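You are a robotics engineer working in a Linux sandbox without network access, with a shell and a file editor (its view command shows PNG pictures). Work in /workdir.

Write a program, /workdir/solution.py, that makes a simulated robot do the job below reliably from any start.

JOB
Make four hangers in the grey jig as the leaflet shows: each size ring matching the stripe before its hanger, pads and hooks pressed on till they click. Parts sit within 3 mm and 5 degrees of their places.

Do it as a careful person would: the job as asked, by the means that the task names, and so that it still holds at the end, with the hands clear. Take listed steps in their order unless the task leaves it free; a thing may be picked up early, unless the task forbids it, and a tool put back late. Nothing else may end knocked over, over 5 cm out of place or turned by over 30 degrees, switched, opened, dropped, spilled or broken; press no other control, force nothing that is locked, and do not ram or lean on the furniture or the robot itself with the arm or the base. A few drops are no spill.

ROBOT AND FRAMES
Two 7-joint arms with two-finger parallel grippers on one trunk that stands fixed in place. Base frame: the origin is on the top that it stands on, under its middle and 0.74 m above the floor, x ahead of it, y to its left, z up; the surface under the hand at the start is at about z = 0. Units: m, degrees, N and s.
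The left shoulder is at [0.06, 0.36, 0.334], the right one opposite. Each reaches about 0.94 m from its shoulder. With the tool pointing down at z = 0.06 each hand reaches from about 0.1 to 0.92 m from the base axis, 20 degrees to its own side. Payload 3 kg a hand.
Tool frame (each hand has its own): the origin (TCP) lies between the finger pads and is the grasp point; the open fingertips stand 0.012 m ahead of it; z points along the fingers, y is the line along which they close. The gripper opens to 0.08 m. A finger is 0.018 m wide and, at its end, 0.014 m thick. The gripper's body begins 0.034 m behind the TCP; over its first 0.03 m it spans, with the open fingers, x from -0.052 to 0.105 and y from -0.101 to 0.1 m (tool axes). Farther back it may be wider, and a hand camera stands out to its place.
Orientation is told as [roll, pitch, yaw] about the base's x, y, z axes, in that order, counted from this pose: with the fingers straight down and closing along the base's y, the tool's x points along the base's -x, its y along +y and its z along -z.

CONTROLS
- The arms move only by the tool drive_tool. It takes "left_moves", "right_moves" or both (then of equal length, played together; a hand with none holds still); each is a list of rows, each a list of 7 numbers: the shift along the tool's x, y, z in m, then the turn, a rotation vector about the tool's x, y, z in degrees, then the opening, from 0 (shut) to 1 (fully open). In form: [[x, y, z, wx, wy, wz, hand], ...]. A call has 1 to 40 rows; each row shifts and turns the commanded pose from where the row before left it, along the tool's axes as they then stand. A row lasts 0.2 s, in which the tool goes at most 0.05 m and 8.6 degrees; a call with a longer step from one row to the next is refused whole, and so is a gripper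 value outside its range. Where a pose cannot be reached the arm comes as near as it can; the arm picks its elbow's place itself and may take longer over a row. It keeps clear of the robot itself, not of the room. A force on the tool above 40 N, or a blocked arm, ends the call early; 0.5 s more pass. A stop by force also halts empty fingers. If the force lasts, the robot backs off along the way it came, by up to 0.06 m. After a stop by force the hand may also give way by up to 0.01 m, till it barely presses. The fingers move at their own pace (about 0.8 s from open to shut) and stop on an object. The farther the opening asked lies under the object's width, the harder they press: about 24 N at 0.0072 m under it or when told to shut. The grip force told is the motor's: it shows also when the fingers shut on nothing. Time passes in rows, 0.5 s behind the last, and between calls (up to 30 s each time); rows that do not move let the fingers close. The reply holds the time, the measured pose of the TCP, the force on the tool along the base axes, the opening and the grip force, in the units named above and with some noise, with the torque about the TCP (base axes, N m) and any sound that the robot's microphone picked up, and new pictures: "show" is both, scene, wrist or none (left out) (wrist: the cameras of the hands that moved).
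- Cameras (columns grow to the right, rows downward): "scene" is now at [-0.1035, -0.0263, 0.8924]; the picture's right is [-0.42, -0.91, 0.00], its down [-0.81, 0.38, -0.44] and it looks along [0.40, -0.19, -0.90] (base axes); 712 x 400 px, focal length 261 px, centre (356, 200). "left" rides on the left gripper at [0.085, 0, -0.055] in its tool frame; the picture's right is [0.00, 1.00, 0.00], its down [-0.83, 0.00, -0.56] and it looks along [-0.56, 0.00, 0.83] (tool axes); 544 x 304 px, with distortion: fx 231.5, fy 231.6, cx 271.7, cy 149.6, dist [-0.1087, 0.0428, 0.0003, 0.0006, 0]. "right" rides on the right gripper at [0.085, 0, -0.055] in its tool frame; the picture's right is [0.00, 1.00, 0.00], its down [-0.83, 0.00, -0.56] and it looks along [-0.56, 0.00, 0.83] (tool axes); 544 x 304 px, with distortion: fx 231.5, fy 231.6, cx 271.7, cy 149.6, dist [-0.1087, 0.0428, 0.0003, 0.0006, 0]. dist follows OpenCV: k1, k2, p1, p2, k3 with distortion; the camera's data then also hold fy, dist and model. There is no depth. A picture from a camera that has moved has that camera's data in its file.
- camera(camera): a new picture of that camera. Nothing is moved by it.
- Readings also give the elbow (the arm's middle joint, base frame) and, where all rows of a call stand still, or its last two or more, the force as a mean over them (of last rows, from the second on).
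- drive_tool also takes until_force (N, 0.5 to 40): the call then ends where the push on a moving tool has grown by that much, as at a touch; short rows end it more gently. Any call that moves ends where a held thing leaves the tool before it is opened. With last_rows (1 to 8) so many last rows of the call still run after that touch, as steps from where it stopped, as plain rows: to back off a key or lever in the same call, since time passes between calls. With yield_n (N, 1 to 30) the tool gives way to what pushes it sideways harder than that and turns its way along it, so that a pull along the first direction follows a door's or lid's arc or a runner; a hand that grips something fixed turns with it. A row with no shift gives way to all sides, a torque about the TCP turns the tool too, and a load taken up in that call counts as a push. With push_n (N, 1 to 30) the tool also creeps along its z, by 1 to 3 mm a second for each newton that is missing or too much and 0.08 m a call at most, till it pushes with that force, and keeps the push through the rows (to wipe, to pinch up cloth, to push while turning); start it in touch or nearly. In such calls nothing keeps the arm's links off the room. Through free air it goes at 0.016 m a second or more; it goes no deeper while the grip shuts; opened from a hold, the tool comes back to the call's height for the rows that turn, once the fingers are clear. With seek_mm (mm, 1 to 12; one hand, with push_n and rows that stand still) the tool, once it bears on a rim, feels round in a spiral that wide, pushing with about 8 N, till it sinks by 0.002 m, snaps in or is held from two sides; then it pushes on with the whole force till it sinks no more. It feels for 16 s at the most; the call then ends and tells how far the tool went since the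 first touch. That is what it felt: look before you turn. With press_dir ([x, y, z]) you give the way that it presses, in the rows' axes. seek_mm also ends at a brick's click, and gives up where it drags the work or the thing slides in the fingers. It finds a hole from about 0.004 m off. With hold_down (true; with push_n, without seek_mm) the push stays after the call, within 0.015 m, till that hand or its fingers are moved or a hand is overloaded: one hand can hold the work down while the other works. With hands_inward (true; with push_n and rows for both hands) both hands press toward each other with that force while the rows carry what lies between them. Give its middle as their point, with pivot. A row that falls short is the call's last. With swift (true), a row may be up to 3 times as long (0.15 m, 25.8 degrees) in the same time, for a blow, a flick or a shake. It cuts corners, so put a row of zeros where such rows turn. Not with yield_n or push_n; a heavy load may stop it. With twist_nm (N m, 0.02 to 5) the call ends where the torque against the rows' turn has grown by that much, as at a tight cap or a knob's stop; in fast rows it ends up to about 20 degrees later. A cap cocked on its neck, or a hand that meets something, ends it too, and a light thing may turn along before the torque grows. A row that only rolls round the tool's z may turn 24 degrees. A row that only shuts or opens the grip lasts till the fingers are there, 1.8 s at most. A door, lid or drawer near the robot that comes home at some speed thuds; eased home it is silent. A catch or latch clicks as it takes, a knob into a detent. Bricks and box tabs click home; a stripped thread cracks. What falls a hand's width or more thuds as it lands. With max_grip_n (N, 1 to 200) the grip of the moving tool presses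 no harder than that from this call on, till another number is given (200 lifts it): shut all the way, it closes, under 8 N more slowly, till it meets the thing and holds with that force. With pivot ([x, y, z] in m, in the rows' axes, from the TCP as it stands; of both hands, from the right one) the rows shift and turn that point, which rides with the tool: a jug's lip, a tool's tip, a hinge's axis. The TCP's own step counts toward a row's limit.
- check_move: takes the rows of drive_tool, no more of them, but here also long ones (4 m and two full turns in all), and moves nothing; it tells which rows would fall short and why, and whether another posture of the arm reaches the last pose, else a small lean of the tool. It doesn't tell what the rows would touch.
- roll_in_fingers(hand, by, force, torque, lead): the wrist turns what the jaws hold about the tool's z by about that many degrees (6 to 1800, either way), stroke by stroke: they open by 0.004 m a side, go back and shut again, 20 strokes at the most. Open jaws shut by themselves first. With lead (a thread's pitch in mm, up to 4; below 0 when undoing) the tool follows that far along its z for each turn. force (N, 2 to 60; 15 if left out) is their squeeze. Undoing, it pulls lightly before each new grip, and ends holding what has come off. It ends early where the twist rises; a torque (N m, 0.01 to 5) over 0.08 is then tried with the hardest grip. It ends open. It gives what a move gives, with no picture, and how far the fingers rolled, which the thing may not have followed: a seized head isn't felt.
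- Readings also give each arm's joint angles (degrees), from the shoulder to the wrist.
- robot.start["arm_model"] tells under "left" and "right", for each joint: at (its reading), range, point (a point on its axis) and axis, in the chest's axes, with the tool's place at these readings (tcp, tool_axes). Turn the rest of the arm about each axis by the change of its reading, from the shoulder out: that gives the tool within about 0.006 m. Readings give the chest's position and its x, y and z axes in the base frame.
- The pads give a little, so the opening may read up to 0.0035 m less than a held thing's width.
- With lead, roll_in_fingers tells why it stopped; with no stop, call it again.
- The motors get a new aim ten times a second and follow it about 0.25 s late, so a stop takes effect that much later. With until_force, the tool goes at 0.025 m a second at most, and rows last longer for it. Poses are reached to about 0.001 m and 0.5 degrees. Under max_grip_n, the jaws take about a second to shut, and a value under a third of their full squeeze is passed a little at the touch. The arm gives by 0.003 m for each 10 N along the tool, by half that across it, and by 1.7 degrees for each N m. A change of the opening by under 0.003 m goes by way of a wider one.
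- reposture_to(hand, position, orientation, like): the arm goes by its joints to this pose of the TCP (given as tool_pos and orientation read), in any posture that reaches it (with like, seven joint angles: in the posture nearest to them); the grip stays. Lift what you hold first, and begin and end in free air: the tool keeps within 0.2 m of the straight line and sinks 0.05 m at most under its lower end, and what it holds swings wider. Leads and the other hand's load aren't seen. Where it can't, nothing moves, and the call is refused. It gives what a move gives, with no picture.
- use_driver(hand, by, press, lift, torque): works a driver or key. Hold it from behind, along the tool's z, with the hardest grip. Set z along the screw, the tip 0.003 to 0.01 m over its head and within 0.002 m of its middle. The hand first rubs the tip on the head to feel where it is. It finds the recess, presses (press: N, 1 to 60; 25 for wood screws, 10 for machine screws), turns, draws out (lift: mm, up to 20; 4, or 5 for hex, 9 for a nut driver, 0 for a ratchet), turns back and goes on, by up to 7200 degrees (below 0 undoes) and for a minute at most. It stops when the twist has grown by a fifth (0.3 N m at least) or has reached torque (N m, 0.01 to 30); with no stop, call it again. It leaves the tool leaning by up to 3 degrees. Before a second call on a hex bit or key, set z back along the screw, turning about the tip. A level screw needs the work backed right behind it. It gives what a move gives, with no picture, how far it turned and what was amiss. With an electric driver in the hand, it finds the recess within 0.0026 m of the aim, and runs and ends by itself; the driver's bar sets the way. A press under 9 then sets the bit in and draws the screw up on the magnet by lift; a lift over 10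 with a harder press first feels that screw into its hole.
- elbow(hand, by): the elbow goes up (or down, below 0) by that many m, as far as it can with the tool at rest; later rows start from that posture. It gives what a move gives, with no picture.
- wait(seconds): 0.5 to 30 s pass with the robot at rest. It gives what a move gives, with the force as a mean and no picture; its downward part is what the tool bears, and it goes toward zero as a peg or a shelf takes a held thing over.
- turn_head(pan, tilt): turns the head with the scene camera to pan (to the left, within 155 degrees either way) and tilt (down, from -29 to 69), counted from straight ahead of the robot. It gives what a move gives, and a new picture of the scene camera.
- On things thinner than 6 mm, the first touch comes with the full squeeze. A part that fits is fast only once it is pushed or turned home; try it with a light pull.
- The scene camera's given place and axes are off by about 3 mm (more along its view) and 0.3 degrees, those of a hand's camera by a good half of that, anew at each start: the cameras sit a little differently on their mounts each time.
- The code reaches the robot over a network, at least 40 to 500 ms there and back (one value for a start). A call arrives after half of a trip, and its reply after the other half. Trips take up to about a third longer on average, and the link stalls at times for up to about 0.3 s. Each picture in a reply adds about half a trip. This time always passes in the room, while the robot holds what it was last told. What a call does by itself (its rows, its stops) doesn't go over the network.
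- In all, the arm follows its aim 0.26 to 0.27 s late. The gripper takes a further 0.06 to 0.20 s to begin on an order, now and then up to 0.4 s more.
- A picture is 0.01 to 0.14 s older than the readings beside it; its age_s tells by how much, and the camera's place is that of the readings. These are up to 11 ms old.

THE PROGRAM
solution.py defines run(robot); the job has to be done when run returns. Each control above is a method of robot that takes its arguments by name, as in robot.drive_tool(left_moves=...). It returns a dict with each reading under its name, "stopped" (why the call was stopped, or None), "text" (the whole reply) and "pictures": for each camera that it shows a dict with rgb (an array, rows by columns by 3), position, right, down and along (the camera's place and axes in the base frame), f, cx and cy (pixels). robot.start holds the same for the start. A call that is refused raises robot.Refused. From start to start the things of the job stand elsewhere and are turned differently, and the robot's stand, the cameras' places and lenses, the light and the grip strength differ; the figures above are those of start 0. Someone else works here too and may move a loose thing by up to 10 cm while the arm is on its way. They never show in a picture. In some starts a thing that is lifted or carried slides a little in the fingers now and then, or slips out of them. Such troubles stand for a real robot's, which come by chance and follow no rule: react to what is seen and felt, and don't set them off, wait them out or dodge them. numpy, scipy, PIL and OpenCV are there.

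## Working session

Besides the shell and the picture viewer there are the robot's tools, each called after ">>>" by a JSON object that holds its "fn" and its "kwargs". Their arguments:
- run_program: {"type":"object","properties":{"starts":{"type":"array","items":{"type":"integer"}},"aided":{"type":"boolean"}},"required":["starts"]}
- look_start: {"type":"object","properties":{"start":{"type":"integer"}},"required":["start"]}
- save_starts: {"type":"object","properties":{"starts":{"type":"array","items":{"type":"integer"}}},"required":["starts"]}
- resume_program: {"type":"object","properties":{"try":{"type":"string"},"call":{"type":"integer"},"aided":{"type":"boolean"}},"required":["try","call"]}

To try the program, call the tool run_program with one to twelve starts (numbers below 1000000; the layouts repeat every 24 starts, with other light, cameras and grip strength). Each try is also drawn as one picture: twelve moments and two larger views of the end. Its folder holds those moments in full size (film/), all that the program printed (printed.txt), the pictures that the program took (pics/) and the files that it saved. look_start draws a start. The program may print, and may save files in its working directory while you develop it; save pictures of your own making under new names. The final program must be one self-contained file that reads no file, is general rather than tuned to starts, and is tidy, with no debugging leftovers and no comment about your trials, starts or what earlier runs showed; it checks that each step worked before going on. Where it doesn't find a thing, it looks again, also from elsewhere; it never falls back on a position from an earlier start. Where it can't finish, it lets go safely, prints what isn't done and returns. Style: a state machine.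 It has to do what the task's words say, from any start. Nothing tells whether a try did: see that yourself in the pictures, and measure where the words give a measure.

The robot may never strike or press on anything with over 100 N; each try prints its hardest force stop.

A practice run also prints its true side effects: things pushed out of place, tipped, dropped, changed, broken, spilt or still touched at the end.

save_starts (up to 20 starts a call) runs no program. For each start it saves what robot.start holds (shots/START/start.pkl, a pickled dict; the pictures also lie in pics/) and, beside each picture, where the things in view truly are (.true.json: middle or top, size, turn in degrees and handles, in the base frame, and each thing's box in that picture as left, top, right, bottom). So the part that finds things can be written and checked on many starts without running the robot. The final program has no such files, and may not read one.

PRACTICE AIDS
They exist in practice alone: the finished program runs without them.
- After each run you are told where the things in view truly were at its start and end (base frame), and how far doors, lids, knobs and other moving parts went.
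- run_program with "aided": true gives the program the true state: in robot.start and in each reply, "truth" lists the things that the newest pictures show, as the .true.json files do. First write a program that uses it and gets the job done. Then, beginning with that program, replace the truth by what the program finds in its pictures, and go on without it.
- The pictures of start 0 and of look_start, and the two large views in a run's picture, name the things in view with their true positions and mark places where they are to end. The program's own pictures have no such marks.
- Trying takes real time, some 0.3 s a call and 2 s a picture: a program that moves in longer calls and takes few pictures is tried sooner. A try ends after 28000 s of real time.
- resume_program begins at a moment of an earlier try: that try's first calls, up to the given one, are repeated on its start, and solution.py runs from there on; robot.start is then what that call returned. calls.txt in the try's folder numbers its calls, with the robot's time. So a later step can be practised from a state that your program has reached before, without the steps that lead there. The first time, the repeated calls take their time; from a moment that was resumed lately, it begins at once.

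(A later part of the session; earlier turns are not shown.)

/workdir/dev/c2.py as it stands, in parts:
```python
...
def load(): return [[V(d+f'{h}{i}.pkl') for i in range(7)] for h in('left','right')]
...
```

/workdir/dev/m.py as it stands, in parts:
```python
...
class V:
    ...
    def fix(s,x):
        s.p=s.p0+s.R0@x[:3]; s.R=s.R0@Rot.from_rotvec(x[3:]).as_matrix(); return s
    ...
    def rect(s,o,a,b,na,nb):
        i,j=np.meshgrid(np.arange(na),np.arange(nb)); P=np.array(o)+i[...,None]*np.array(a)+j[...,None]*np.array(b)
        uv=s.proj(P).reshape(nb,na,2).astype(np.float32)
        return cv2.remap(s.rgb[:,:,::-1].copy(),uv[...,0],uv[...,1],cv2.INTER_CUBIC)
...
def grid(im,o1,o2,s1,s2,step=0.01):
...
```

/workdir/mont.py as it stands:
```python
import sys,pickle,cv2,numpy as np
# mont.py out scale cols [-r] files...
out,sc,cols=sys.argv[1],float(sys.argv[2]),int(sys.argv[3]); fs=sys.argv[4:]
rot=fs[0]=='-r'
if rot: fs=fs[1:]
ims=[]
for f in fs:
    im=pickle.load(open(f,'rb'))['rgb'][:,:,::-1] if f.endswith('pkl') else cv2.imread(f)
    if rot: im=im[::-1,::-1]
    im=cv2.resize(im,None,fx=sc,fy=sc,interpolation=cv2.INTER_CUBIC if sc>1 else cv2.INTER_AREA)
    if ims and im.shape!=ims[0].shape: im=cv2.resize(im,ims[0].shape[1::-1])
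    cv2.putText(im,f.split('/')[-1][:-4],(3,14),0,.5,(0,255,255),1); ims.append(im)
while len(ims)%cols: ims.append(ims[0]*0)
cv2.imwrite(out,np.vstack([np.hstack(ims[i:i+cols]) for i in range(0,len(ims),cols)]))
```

```bash
cd /workdir; d=$(ls -d runs/* | tail -1); cat $d/printed.txt; python mont.py v/a.png 1 3 -r $d/pad{h,up,pre,end}0.pkl $d/pad{up,pre,end}1.pkl $d/ring{h,up,pre,end}.pkl $d/hook{h,up,pre,end}.pkl
```

```text
hover fine 2 [0.2 0.5 0.7] [0.0, 0.0, 65.8]
pick fine 1 [ 0.2 -0.1 -0.3] [0.0, 0.0, 65.8]
grip r 75.0 [0.3593, -0.1931, 0.0217] [0.0, 0.0, 65.8] F [-0.1, 0.1, -0.1] M [0.03, -0.01, -0.01] w 0.0205 29.4  
   TRUE grey shoulder pad [0.36, -0.193, 0.158] 66.0 0
pre fine 2 [ 0.2 -1.1 -6.1] [0.3, 0.6, 89.8]
   TRUE grey shoulder pad [0.418, -0.061, 0.043] 90.0 1
down r 85.6 [0.4187, -0.0612, 0.047] [0.4, 0.8, 89.8] F [-0.3, 1.4, -0.8] M [-0.03, 0.03, -0.02] w 0.0205 29.9 (right hand): the force on the tool changed by as much as was asked 
   TRUE grey shoulder pad [0.419, -0.061, 0.042] 90.0 1
push10 r 89.1 [0.419, -0.0603, 0.0437] [0.3, 1.0, 89.8] F [-2.4, 2.9, 9.7] M [-0.21, 0.09, -0.02] w 0.0205 30.3  {'heard': 'snap'}
push20 r 92.0 [0.4195, -0.0601, 0.0436] [0.3, 1.0, 89.9] F [-4.9, -0.8, 19.7] M [-0.23, 0.13, 0.0] w 0.0205 29.9  
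   TRUE grey shoulder pad [0.42, -0.06, 0.039] 90.0 1
pull r 93.8 [0.4194, -0.0604, 0.0439] [0.2, 0.7, 89.9] F [-0.1, 2.6, 2.8] M [-0.09, 0.01, 0.0] w 0.0205 30.1 (right hand): the force on the tool changed by as much as was asked 
open r 95.0 [0.4195, -0.0617, 0.0438] [0.2, 0.7, 89.9] F [-0.5, -0.1, 0.4] M [-0.01, 0.07, -0.01] w 0.0354 0.2  
   TRUE grey shoulder pad [0.42, -0.06, 0.039] 90.0 0
hover fine 2 [ 0.1 -0.2  1.3] [0.1, 29.9, -10.1]
pick fine 2 [-0.1  0.4  0.3] [-0.3, 30.1, -10.1]
grip r 112.9 [0.3499, -0.3227, 0.0253] [0.3, 30.1, -9.9] F [0.8, 0.7, -0.2] M [0.0, 0.01, 0.03] w 0.0202 30.1  
   TRUE grey shoulder pad [0.351, -0.324, 0.156] -10.0 0
 r 119.8 [0.4202, 0.1382, 0.1522] [0.2, 30.0, 90.1] F [-0.3, -0.4, 0.4] M [0.0, 0.01, 0.01] w 0.0207 29.5  {'right hand out of reach, approached as far as the arm can': 'row 1 (row 1: the arm would meet the other arm; short by 0.024 m and 0.0 degrees)'}
 r 120.9 [0.4201, 0.1384, 0.1524] [0.2, 30.0, 90.1] F [-0.1, 1.3, 0.4] M [-0.01, 0.02, 0.0] w 0.0207 29.7  {'right hand out of reach, approached as far as the arm can': 'row 1 (row 1: the arm would meet the other arm; short by 0.03 m and 0.0 degrees)'}
 r 122.0 [0.4201, 0.1384, 0.1524] [0.2, 30.0, 90.1] F [-0.6, 0.5, -0.8] M [0.03, -0.02, -0.01] w 0.0207 29.7  {'right hand out of reach, approached as far as the arm can': 'row 1 (row 1: the arm would meet the other arm; short by 0.028 m and 0.0 degrees)'}
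 r 123.0 [0.4201, 0.1384, 0.1524] [0.2, 30.0, 90.1] F [0.1, 0.6, 0.1] M [-0.01, 0.0, -0.04] w 0.0207 30.2  {'right hand out of reach, approached as far as the arm can': 'row 1 (row 1: the arm would meet the other arm; short by 0.029 m and 0.0 degrees)'}
pre fine 2 [ 0.1 -1.6 95.4] [0.2, 30.0, 90.1]
   TRUE grey shoulder pad [0.42, 0.139, 0.141] 90.0 0
down r 126.6 [0.4201, 0.1372, 0.1481] [0.2, 30.0, 90.1] F [0.8, 0.2, -0.8] M [-0.02, -0.02, -0.02] w 0.0207 29.3  
   TRUE grey shoulder pad [0.42, 0.137, 0.136] 90.0 0
seek r 140.9 [0.4193, 0.137, 0.1029] [0.2, 30.0, 90.1] F [-0.4, -0.5, 0.2] M [0.01, -0.01, -0.01] w 0.0207 29.9  {'right hand out of reach, approached as far as the arm can': "row 2, 3 (row 2: the arm would meet the robot's body; short by 0.0 m and 0.0 degrees)"}
   TRUE grey shoulder pad [0.419, 0.137, 0.092] 90.0 0
pull r 143.7 [0.419, 0.1371, 0.1055] [0.2, 30.0, 90.1] F [-0.7, -0.7, 0.6] M [0.0, 0.02, -0.01] w 0.0207 29.7  
open r 145.0 [0.4191, 0.1371, 0.1054] [0.2, 30.0, 90.1] F [0.2, -0.3, -1.1] M [-0.02, -0.03, -0.04] w 0.0356 0.2  
   TRUE grey shoulder pad [0.419, 0.14, 0.04] 90.0 0
 r 147.9 [0.4176, 0.1341, 0.1875] [0.2, 30.0, 90.1] F [-1.6, -0.1, 0.3] M [-0.01, 0.02, -0.02] w 0.0356 0.1  {'right hand out of reach, approached as far as the arm can': 'row 2 (row 2: the arm would meet the other arm; short by 0.04 m and 0.0 degrees)'}
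 r 152.6 [0.3398, -0.3819, 0.1105] [0.1, 0.2, 70.1] F [-0.3, -0.2, -1.1] M [0.01, 0.0, 0.0] w 0.0405 0.0  {'right hand out of reach, approached as far as the arm can': "row 2 (row 2: the arm would meet the robot's body; short by 0.025 m and 0.0 degrees)"}
 r 153.7 [0.3397, -0.382, 0.1105] [0.1, 0.2, 70.1] F [1.3, 0.3, 0.3] M [0.0, -0.01, -0.01] w 0.0405 0.0  {'right hand out of reach, approached as far as the arm can': "row 1 (row 1: the arm would meet the robot's body; short by 0.035 m and 0.0 degrees)"}
 r 154.8 [0.3397, -0.382, 0.1105] [0.1, 0.2, 70.1] F [0.1, -0.1, -0.9] M [-0.01, 0.0, 0.01] w 0.0405 0.1  {'right hand out of reach, approached as far as the arm can': "row 1 (row 1: the arm would meet the robot's body; short by 0.036 m and 0.0 degrees)"}
 r 155.9 [0.3397, -0.382, 0.1105] [0.1, 0.2, 70.1] F [-0.2, -0.6, -0.1] M [0.01, 0.01, -0.02] w 0.0405 0.2  {'right hand out of reach, approached as far as the arm can': "row 1 (row 1: the arm would meet the robot's body; short by 0.033 m and 0.0 degrees)"}
hover fine 2 [ 1.7  2.  58.5] [0.1, 0.2, 70.1]
 r 157.5 [0.3397, -0.382, 0.1105] [0.1, 0.2, 70.1] F [-1.0, -0.3, -0.2] M [-0.02, 0.0, -0.03] w 0.0405 0.1  {'right hand out of reach, approached as far as the arm can': "row 1 (row 1: the arm would meet the robot's body; short by 0.044 m and 0.0 degrees)"}
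 r 158.6 [0.3396, -0.3832, 0.088] [0.2, 0.2, 70.0] F [0.5, 0.3, 0.4] M [0.02, -0.04, 0.03] w 0.0405 0.1  {'right hand out of reach, approached as far as the arm can': "row 1 (row 1: the arm would meet the robot's body; short by 0.006 m and 0.0 degrees)"}
 r 159.7 [0.3396, -0.3834, 0.088] [0.1, 0.2, 70.1] F [-0.8, 0.2, -0.9] M [0.0, -0.01, 0.0] w 0.0405 0.0  {'right hand out of reach, approached as far as the arm can': "row 1 (row 1: the arm would meet the robot's body; short by 0.04 m and 0.0 degrees)"}
 r 160.8 [0.3396, -0.3834, 0.088] [0.1, 0.2, 70.1] F [-0.6, 0.6, -0.3] M [0.01, -0.02, -0.02] w 0.0405 0.0  {'right hand out of reach, approached as far as the arm can': "row 1 (row 1: the arm would meet the robot's body; short by 0.039 m and 0.0 degrees)"}
pick fine 2 [ 1.6  0.6 66. ] [0.1, 0.2, 70.1]
grip r 162.3 [0.3396, -0.3834, 0.088] [0.1, 0.2, 70.1] F [0.0, -0.3, 0.4] M [0.01, -0.01, 0.02] w 0.0001 21.1  
   TRUE grey shoulder pad [0.25, -0.338, 0.017] -3.0 0
pre fine 2 [ 0.3  0.2 -0.3] [-0.1, 0.1, 90.1]
   TRUE grey shoulder pad [0.419, -0.06, 0.039] 90.0 0
down r 172.8 [0.3626, -0.058, 0.0521] [0.0, 0.1, 90.1] F [-1.1, 0.2, -0.2] M [0.03, 0.0, -0.01] w 0.0001 21.0 (right hand): the force on the tool changed by as much as was asked 
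   TRUE grey shoulder pad [0.419, -0.06, 0.039] 90.0 0
seek r 181.1 [0.3568, -0.0526, 0.0523] [-0.1, 0.1, 90.2] F [-0.6, 1.4, 1.7] M [0.0, 0.0, 0.02] w 0.0001 21.0 (right hand): the force on the tool passed its limit at 40 N (the readings are from after the stop) {'the right tool went since the first touch': [-0.0058, 0.0052, 0.0]}
   TRUE grey shoulder pad [0.419, -0.06, 0.039] 90.0 0
pull r 182.8 [0.3569, -0.0539, 0.0523] [-0.1, 0.1, 90.2] F [-0.2, 0.3, 0.5] M [-0.01, 0.01, -0.01] w 0.0001 0.0 (right hand): the force on the tool changed by as much as was asked 
open r 184.3 [0.3569, -0.0538, 0.0522] [-0.1, 0.1, 90.2] F [-0.6, 0.5, -0.8] M [0.0, 0.03, 0.03] w 0.0349 0.0  
   TRUE grey shoulder pad [0.419, -0.06, 0.039] 90.0 0
 fine 2 [0.1 1.4 0.2] [-0.1, 0.3, 90.1]
ring fine 2 [ 0.3  0.4 -0.7] [-0.1, 0.3, 89.6]
grip r 200.2 [0.1813, -0.0276, 0.0128] [-0.1, 0.3, 89.6] F [-0.6, 1.0, -0.7] M [-0.02, 0.03, 0.02] w 0.0207 29.7  
   TRUE green size ring [0.182, -0.029, 0.143] -37.0 0
pre fine 2 [-0.4 -0.4  0.5] [-0.2, 0.3, 89.6]
   TRUE green size ring [0.362, 0.04, 0.109] -37.0 0
down r 212.6 [0.362, 0.0413, 0.0866] [-0.2, 0.3, 89.6] F [0.6, 0.2, 0.4] M [0.0, -0.03, 0.0] w 0.0207 30.0  (right hand): the force on the tool changed by as much as was asked 
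   TRUE green size ring [0.362, 0.041, 0.08] -37.0 0
open r 214.4 [0.362, 0.0412, 0.0866] [-0.2, 0.3, 89.6] F [-1.2, -0.3, -0.7] M [0.01, 0.05, 0.0] w 0.0398 0.0  
   TRUE green size ring [0.362, 0.041, 0.08] -37.0 0
 fine 2 [0.  0.2 0.7] [-0.1, 0.0, 127.2]
hook fine 2 [ 0.8 -1.1  0.6] [-0.1, 0.0, 127.2]
grip r 232.0 [0.4258, -0.4772, 0.0626] [-0.1, 0.0, 126.7] F [-0.1, 0.4, 0.1] M [-0.03, 0.0, 0.02] w 0.0052 30.1  
   TRUE black swivel hook [0.425, -0.474, 0.174] -53.0 1
pre fine 2 [-0.4  0.3 -0.6] [0.2, -0.1, 90.0]
   TRUE black swivel hook [0.362, 0.042, 0.136] -90.0 1
down r 246.6 [0.3621, 0.0408, 0.1602] [0.1, 0.0, 90.0] F [-2.1, -0.3, -0.3] M [0.03, 0.0, 0.02] w 0.0052 29.6 (right hand): the force on the tool changed by as much as was asked 
   TRUE black swivel hook [0.362, 0.042, 0.133] -90.0 1
seek r 249.7 [0.3637, 0.0392, 0.1491] [0.0, 0.0, 89.9] F [-0.3, -0.2, -0.1] M [0.03, 0.01, 0.03] w 0.0052 30.0 (right hand): it sank and bears again, or is held from two sides {'the right tool went since the first touch': [0.0014, -0.0006, -0.0008], 'heard': 'snap'}
   TRUE black swivel hook [0.363, 0.041, 0.121] -90.0 0
pull r 252.6 [0.3635, 0.0393, 0.1516] [0.0, 0.1, 89.9] F [-0.5, 0.0, -0.6] M [-0.01, 0.01, 0.02] w 0.0052 30.0  
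open r 253.9 [0.3635, 0.0393, 0.1516] [0.0, 0.0, 89.9] F [0.7, 0.6, 0.3] M [0.01, -0.03, 0.02] w 0.03 0.1  
   TRUE black swivel hook [0.363, 0.041, 0.121] -90.0 0
```

View /workdir/v/a.png

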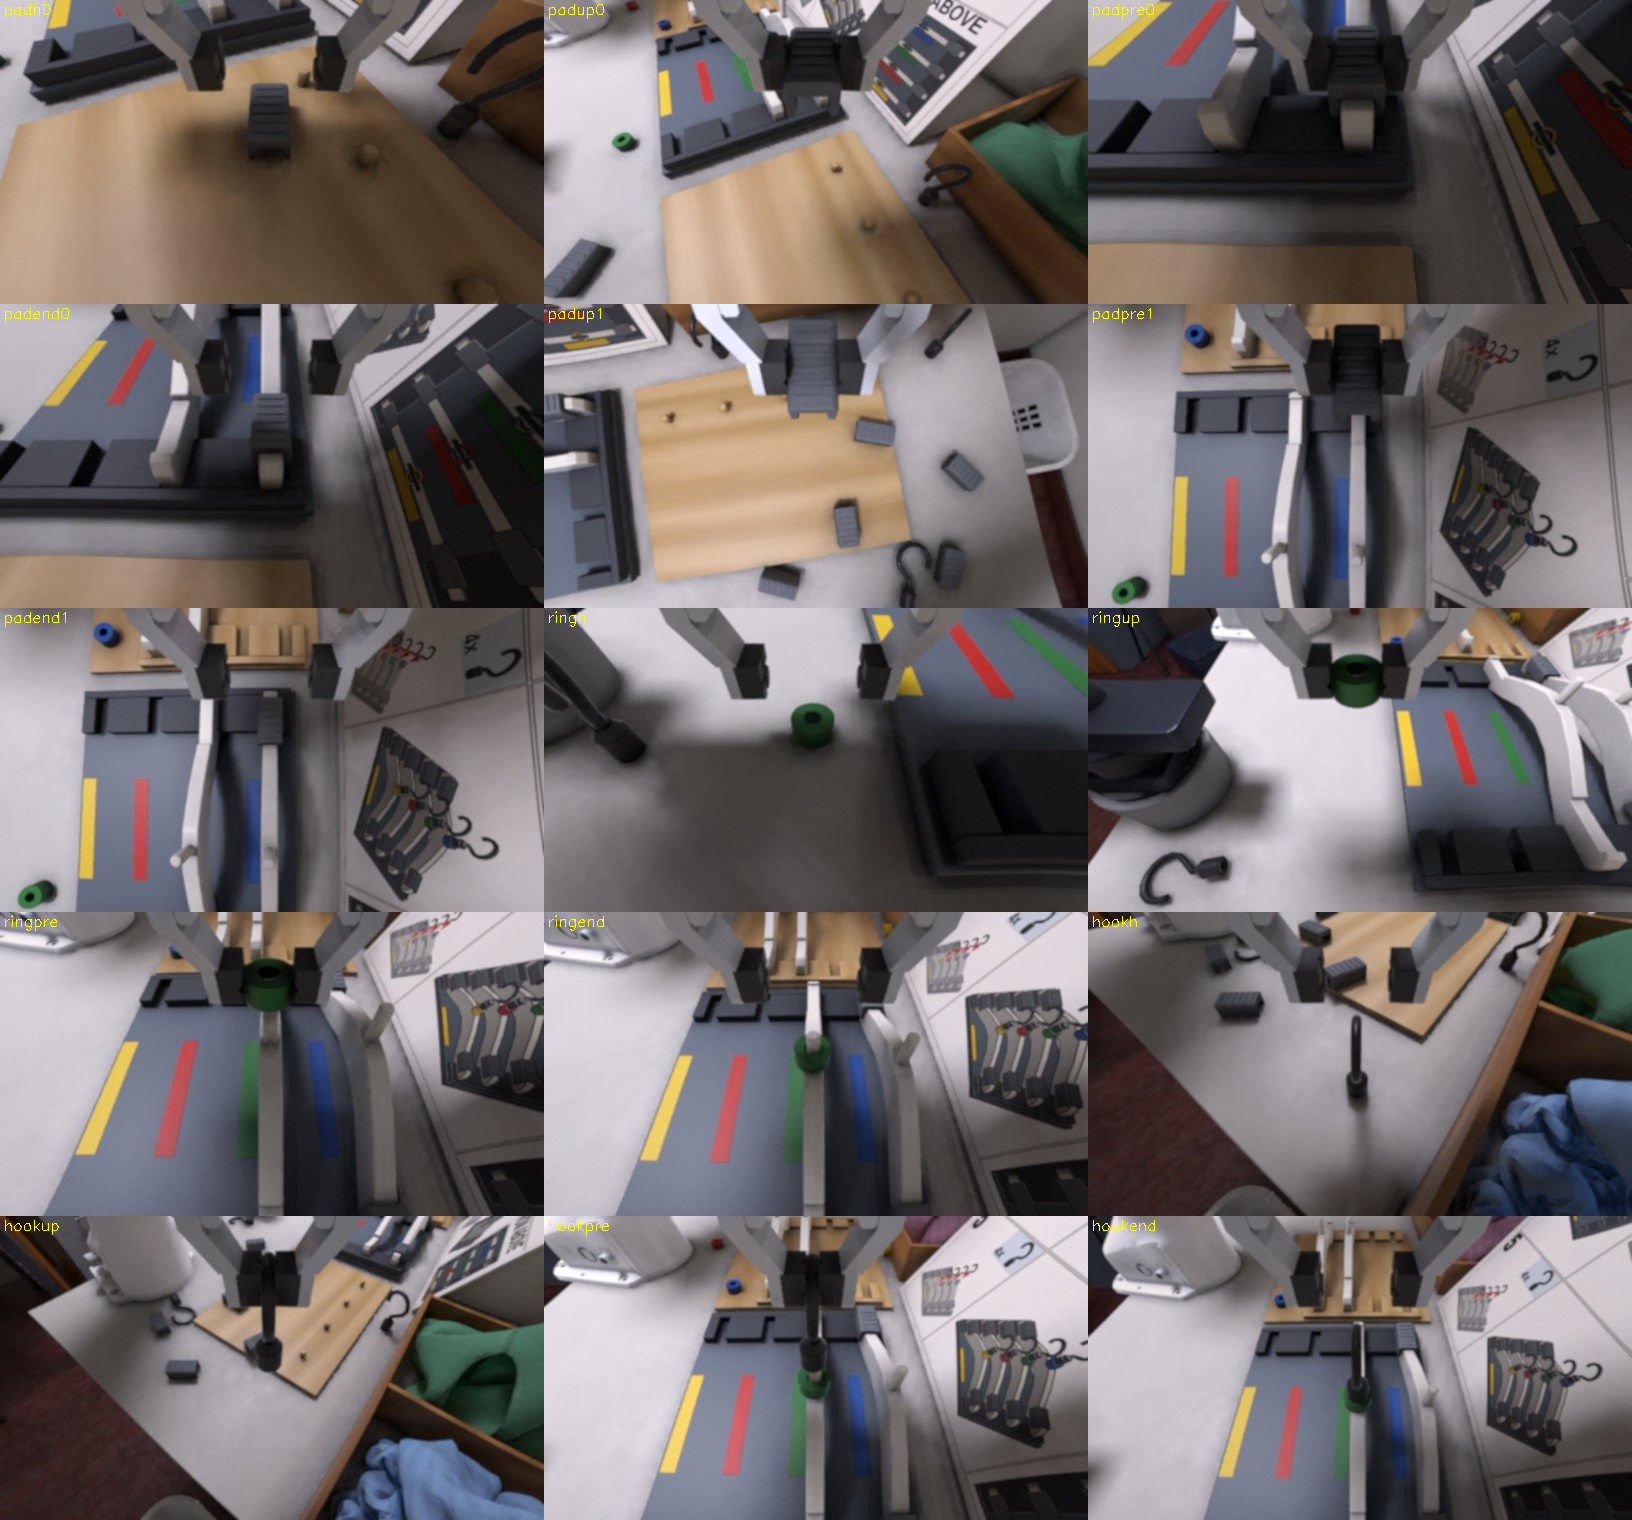

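```bash
cd /workdir/dev; cat > c5.py <<'E'
from m import *
import json
d='../runs/005_start5/'
ims=[]
for f,ax in(('g1',0),('g2',1)):
    v=V(d+f+'.pkl').fix(np.array([-0.7981,0.5179,0.8311,-3.4225,-0.5341,0.0418])/1000)
    r=v.d['read'];R=Rot.from_euler('xyz',r['left_orientation'],degrees=True).as_matrix()@np.diag([-1,1,-1.]);p=np.array(r['left_tool_pos'])
    s=.0004
    im=v.rect(p-.14*R[:,ax]-.26*R[:,2],R[:,ax]*s,R[:,2]*s,700,720); ims.append(grid(im,-.14,-.26,s,s,.02))
cv2.imwrite('../v/a.png',np.hstack(ims))
# station mosaic in jig-centred y
acc=[]
for st in range(24):
    t=json.load(open(f'../shots/{st}/pics/000_scene.true.json'))['things']; y0=round([a for a in t if 'body' in a['name']][0]['centre'][1]-.045,1)+.045-.305
    dd=pickle.load(open(f'../shots/{st}/start.pkl','rb'))['pictures']['scene']; pickle.dump(dd,open('/tmp/x.pkl','wb')); v=V('/tmp/x.pkl'); s=.001
    acc.append(v.rect([.8,y0+.7,0],[0,-s,0],[-s,0,0],1400,900))
cv2.imwrite('../v/b.png',grid(np.median(acc,0).astype(np.uint8),.7,.8,-s,-s,.05))
cv2.imwrite('../v/c.png',np.vstack([np.hstack([cv2.resize(a[:750],None,fx=.3,fy=.3,interpolation=cv2.INTER_AREA) for a in acc[i:i+4]]) for i in range(0,24,4)]))
E
python c5.py
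```

```text
(no output)
```

View /workdir/v/a.png

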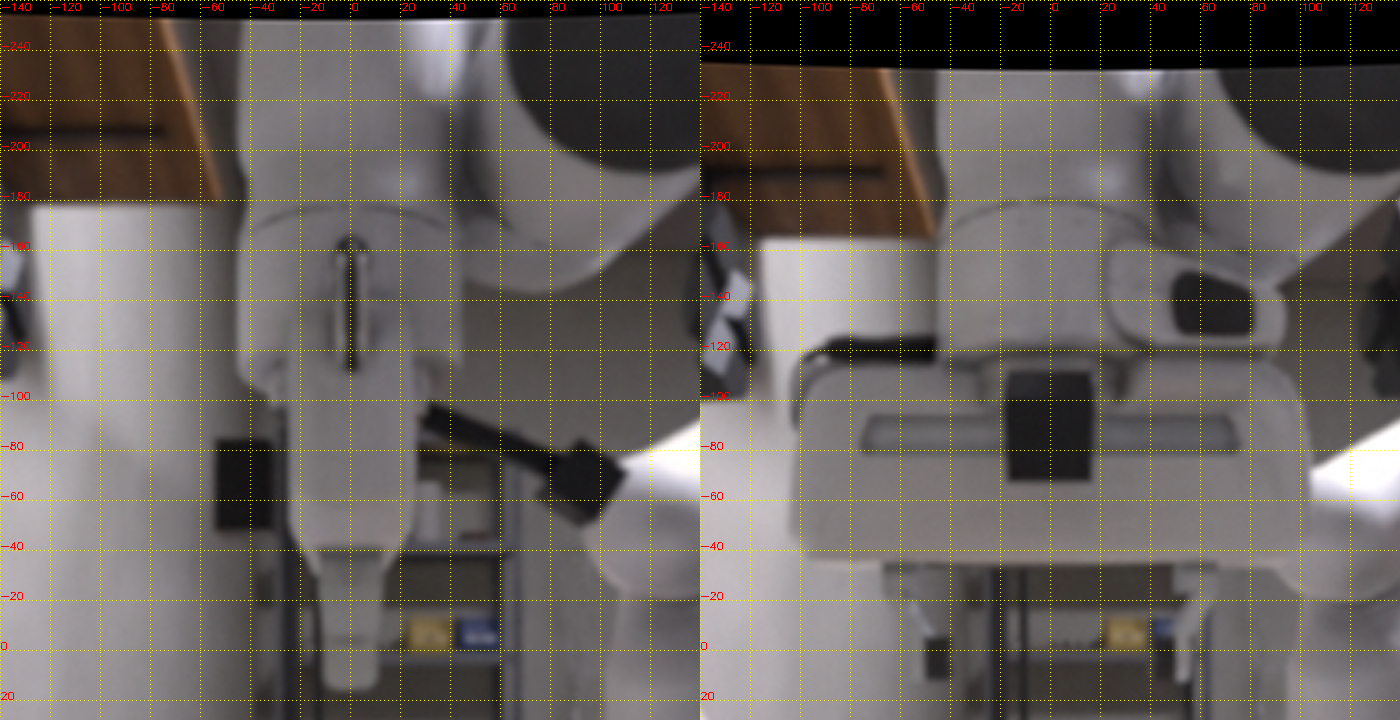

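View /workdir/v/b.png

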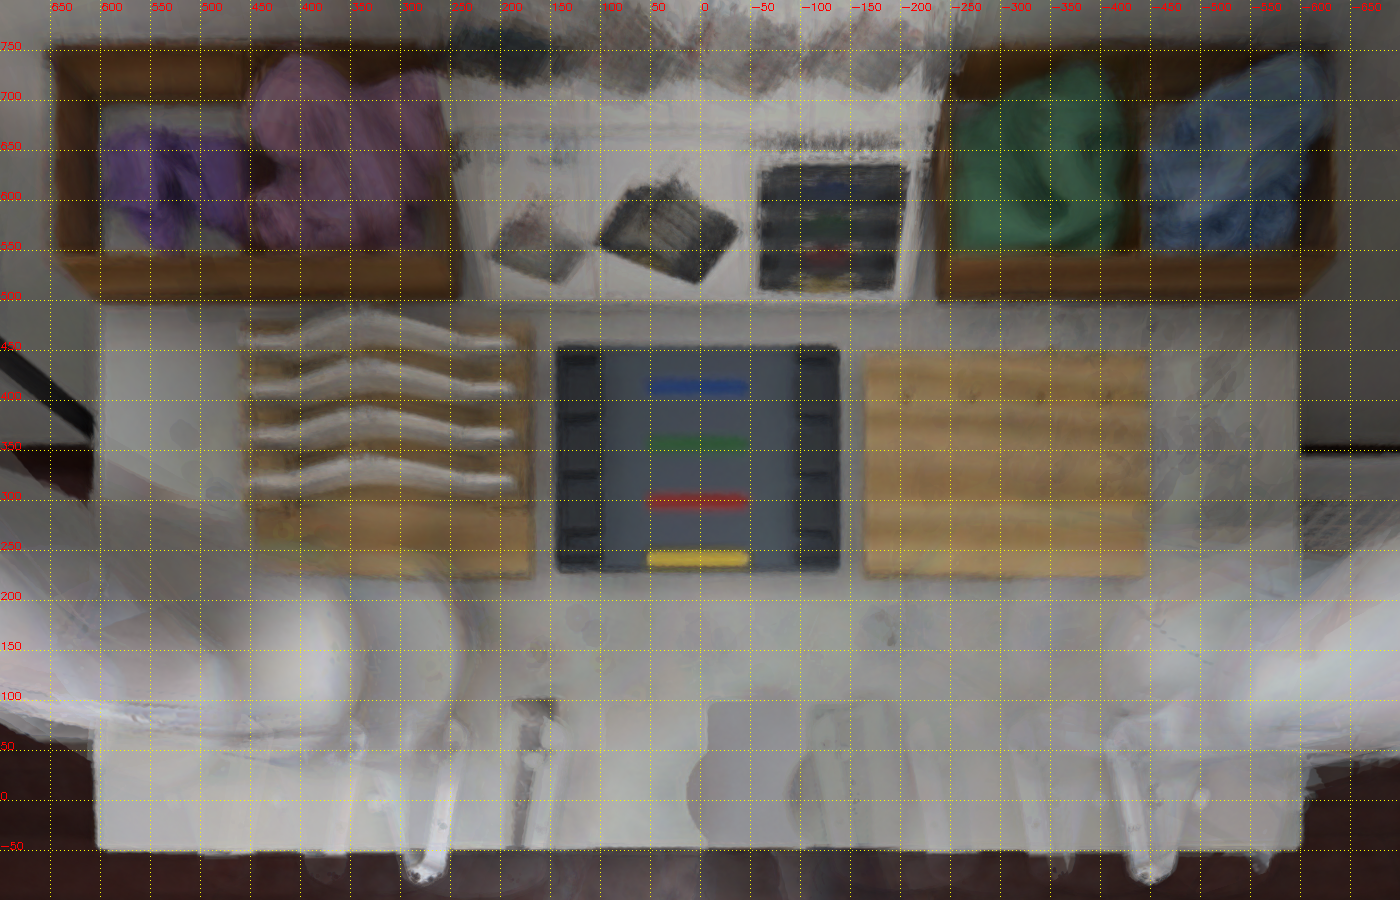

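View /workdir/v/c.png

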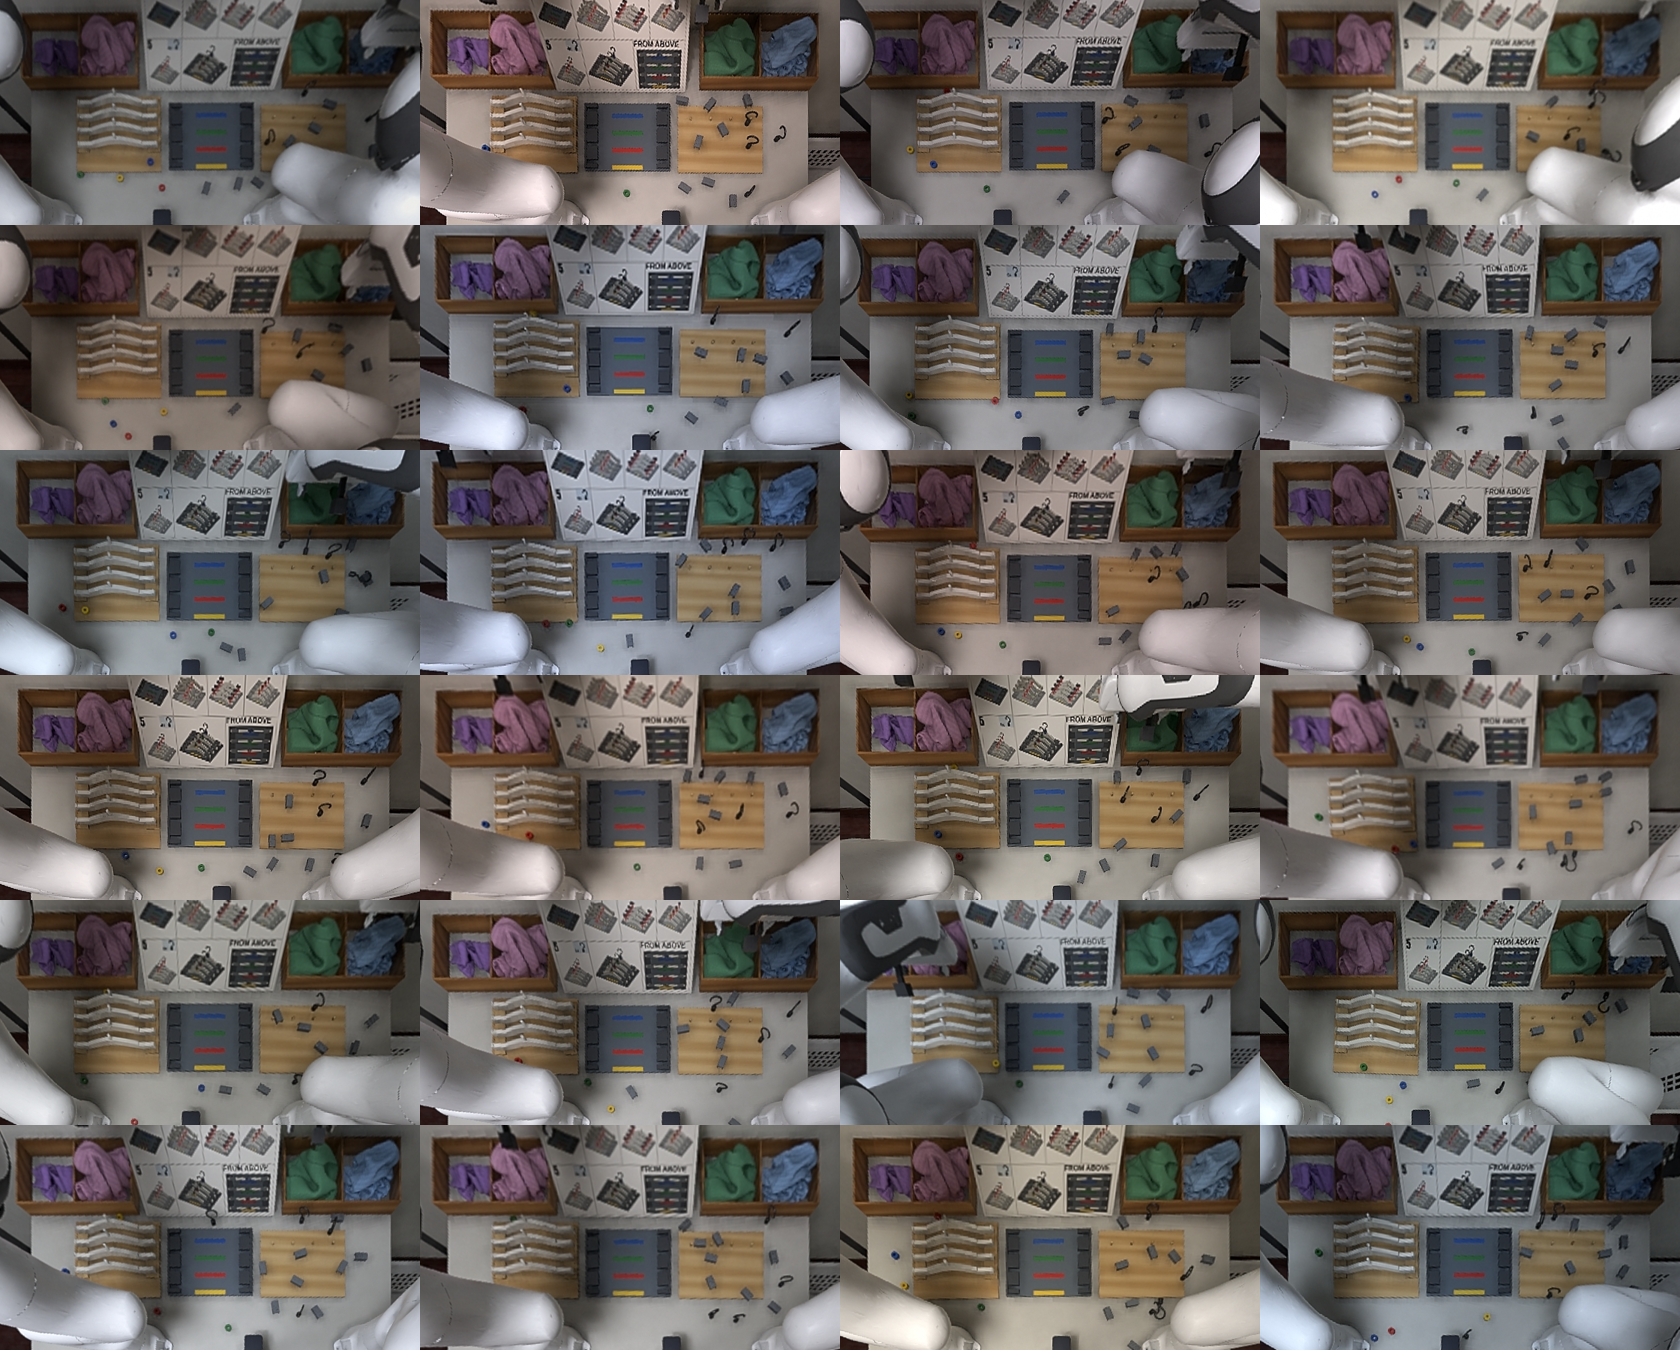

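```bash
cd /workdir/dev; cat > c6.py <<'E'
from m import *
d5='../runs/005_start5/';d0='../runs/004_start0/';d7='../runs/007_start5/'
def R(f,o,a,b,s,n=(700,400),st=.02,lab=None):
    a=np.array(a,float);b=np.array(b,float); o=np.array(o,float)
    im=V(f).rect(o,a*s,b*s,*n); im=(255*(im/255.)**.7).astype(np.uint8); ia,ib=abs(a).argmax(),abs(b).argmax(); l=o if lab is None else o-lab
    return grid(im,l[ia],l[ib],a[ia]*s,b[ib]*s,st)
ims=[R(d0+'hook2.pkl',[.5,-.45,.15],[0,-1,0],[0,0,-1],.0005),
R(d5+'g0.pkl',[.2,.04+.225,.35],[1,0,0],[0,0,-1],.001,st=.05),
R(d5+'g0.pkl',[-.3,0,.38],[1,0,0],[0,0,-1],.001,st=.05),
R(d7+'ringup.pkl',[-.1,.12,.06],[1,0,0],[0,-1,0],.0005),
R(d0+'board.pkl',[.47,-.29,.008],[0,-1,0],[-1,0,0],.0005,(700,540),lab=[0,-.16,0]),
R(d0+'rack0.pkl',[.48,.32,.008],[0,-1,0],[-1,0,0],.0005,(700,540),lab=[0,-.16,0])]
cv2.imwrite('../v/a.png',np.vstack([np.hstack(ims[i:i+2]) for i in(0,2,4)]))
s=.0001
a=np.radians(60);e=np.array([np.cos(a),np.sin(a),0]);f=np.array([-e[1],e[0],0]);c=np.array([.356,-.498,.008]);z=np.array([0,0,1.])
def Q(fn,o,a,b,l): 
    im=V(fn).rect(o,a*s,b*s,500,340); return grid(np.clip(im*2.2,0,255).astype(np.uint8),l[0],l[1],s,-s,.005)
ims=[Q(d0+'pad1.pkl',c-.02*e+.025*f+.026*z,-f,-z,(-.025,.026)),Q(d0+'pad1.pkl',c-.025*e+.017*f+.018*z,e,-f,(-.025,.017)),Q(d0+'pad2.pkl',c-.025*e+.017*f+.018*z,e,-f,(-.025,.017))]
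c=np.array([.199,.141,.012]);ims.append(Q(d0+'ring0.pkl',c+[-.025,.017,0],np.array([1.,0,0]),np.array([0,-1.,0]),(-.025,.017)))
for fn,(x,y) in(('padup1',(272,245)),('ringend',(275,160))):
    im=pickle.load(open(d7+fn+'.pkl','rb'))['rgb'][y-57:y+57,x-83:x+83,::-1][::-1,::-1]; ims.append(cv2.resize(im,(500,340),interpolation=cv2.INTER_CUBIC))
cv2.imwrite('../v/b.png',np.vstack([np.hstack(ims[:3]),np.hstack(ims[3:])]))
E
python c6.py
```

```text
(no output)
```

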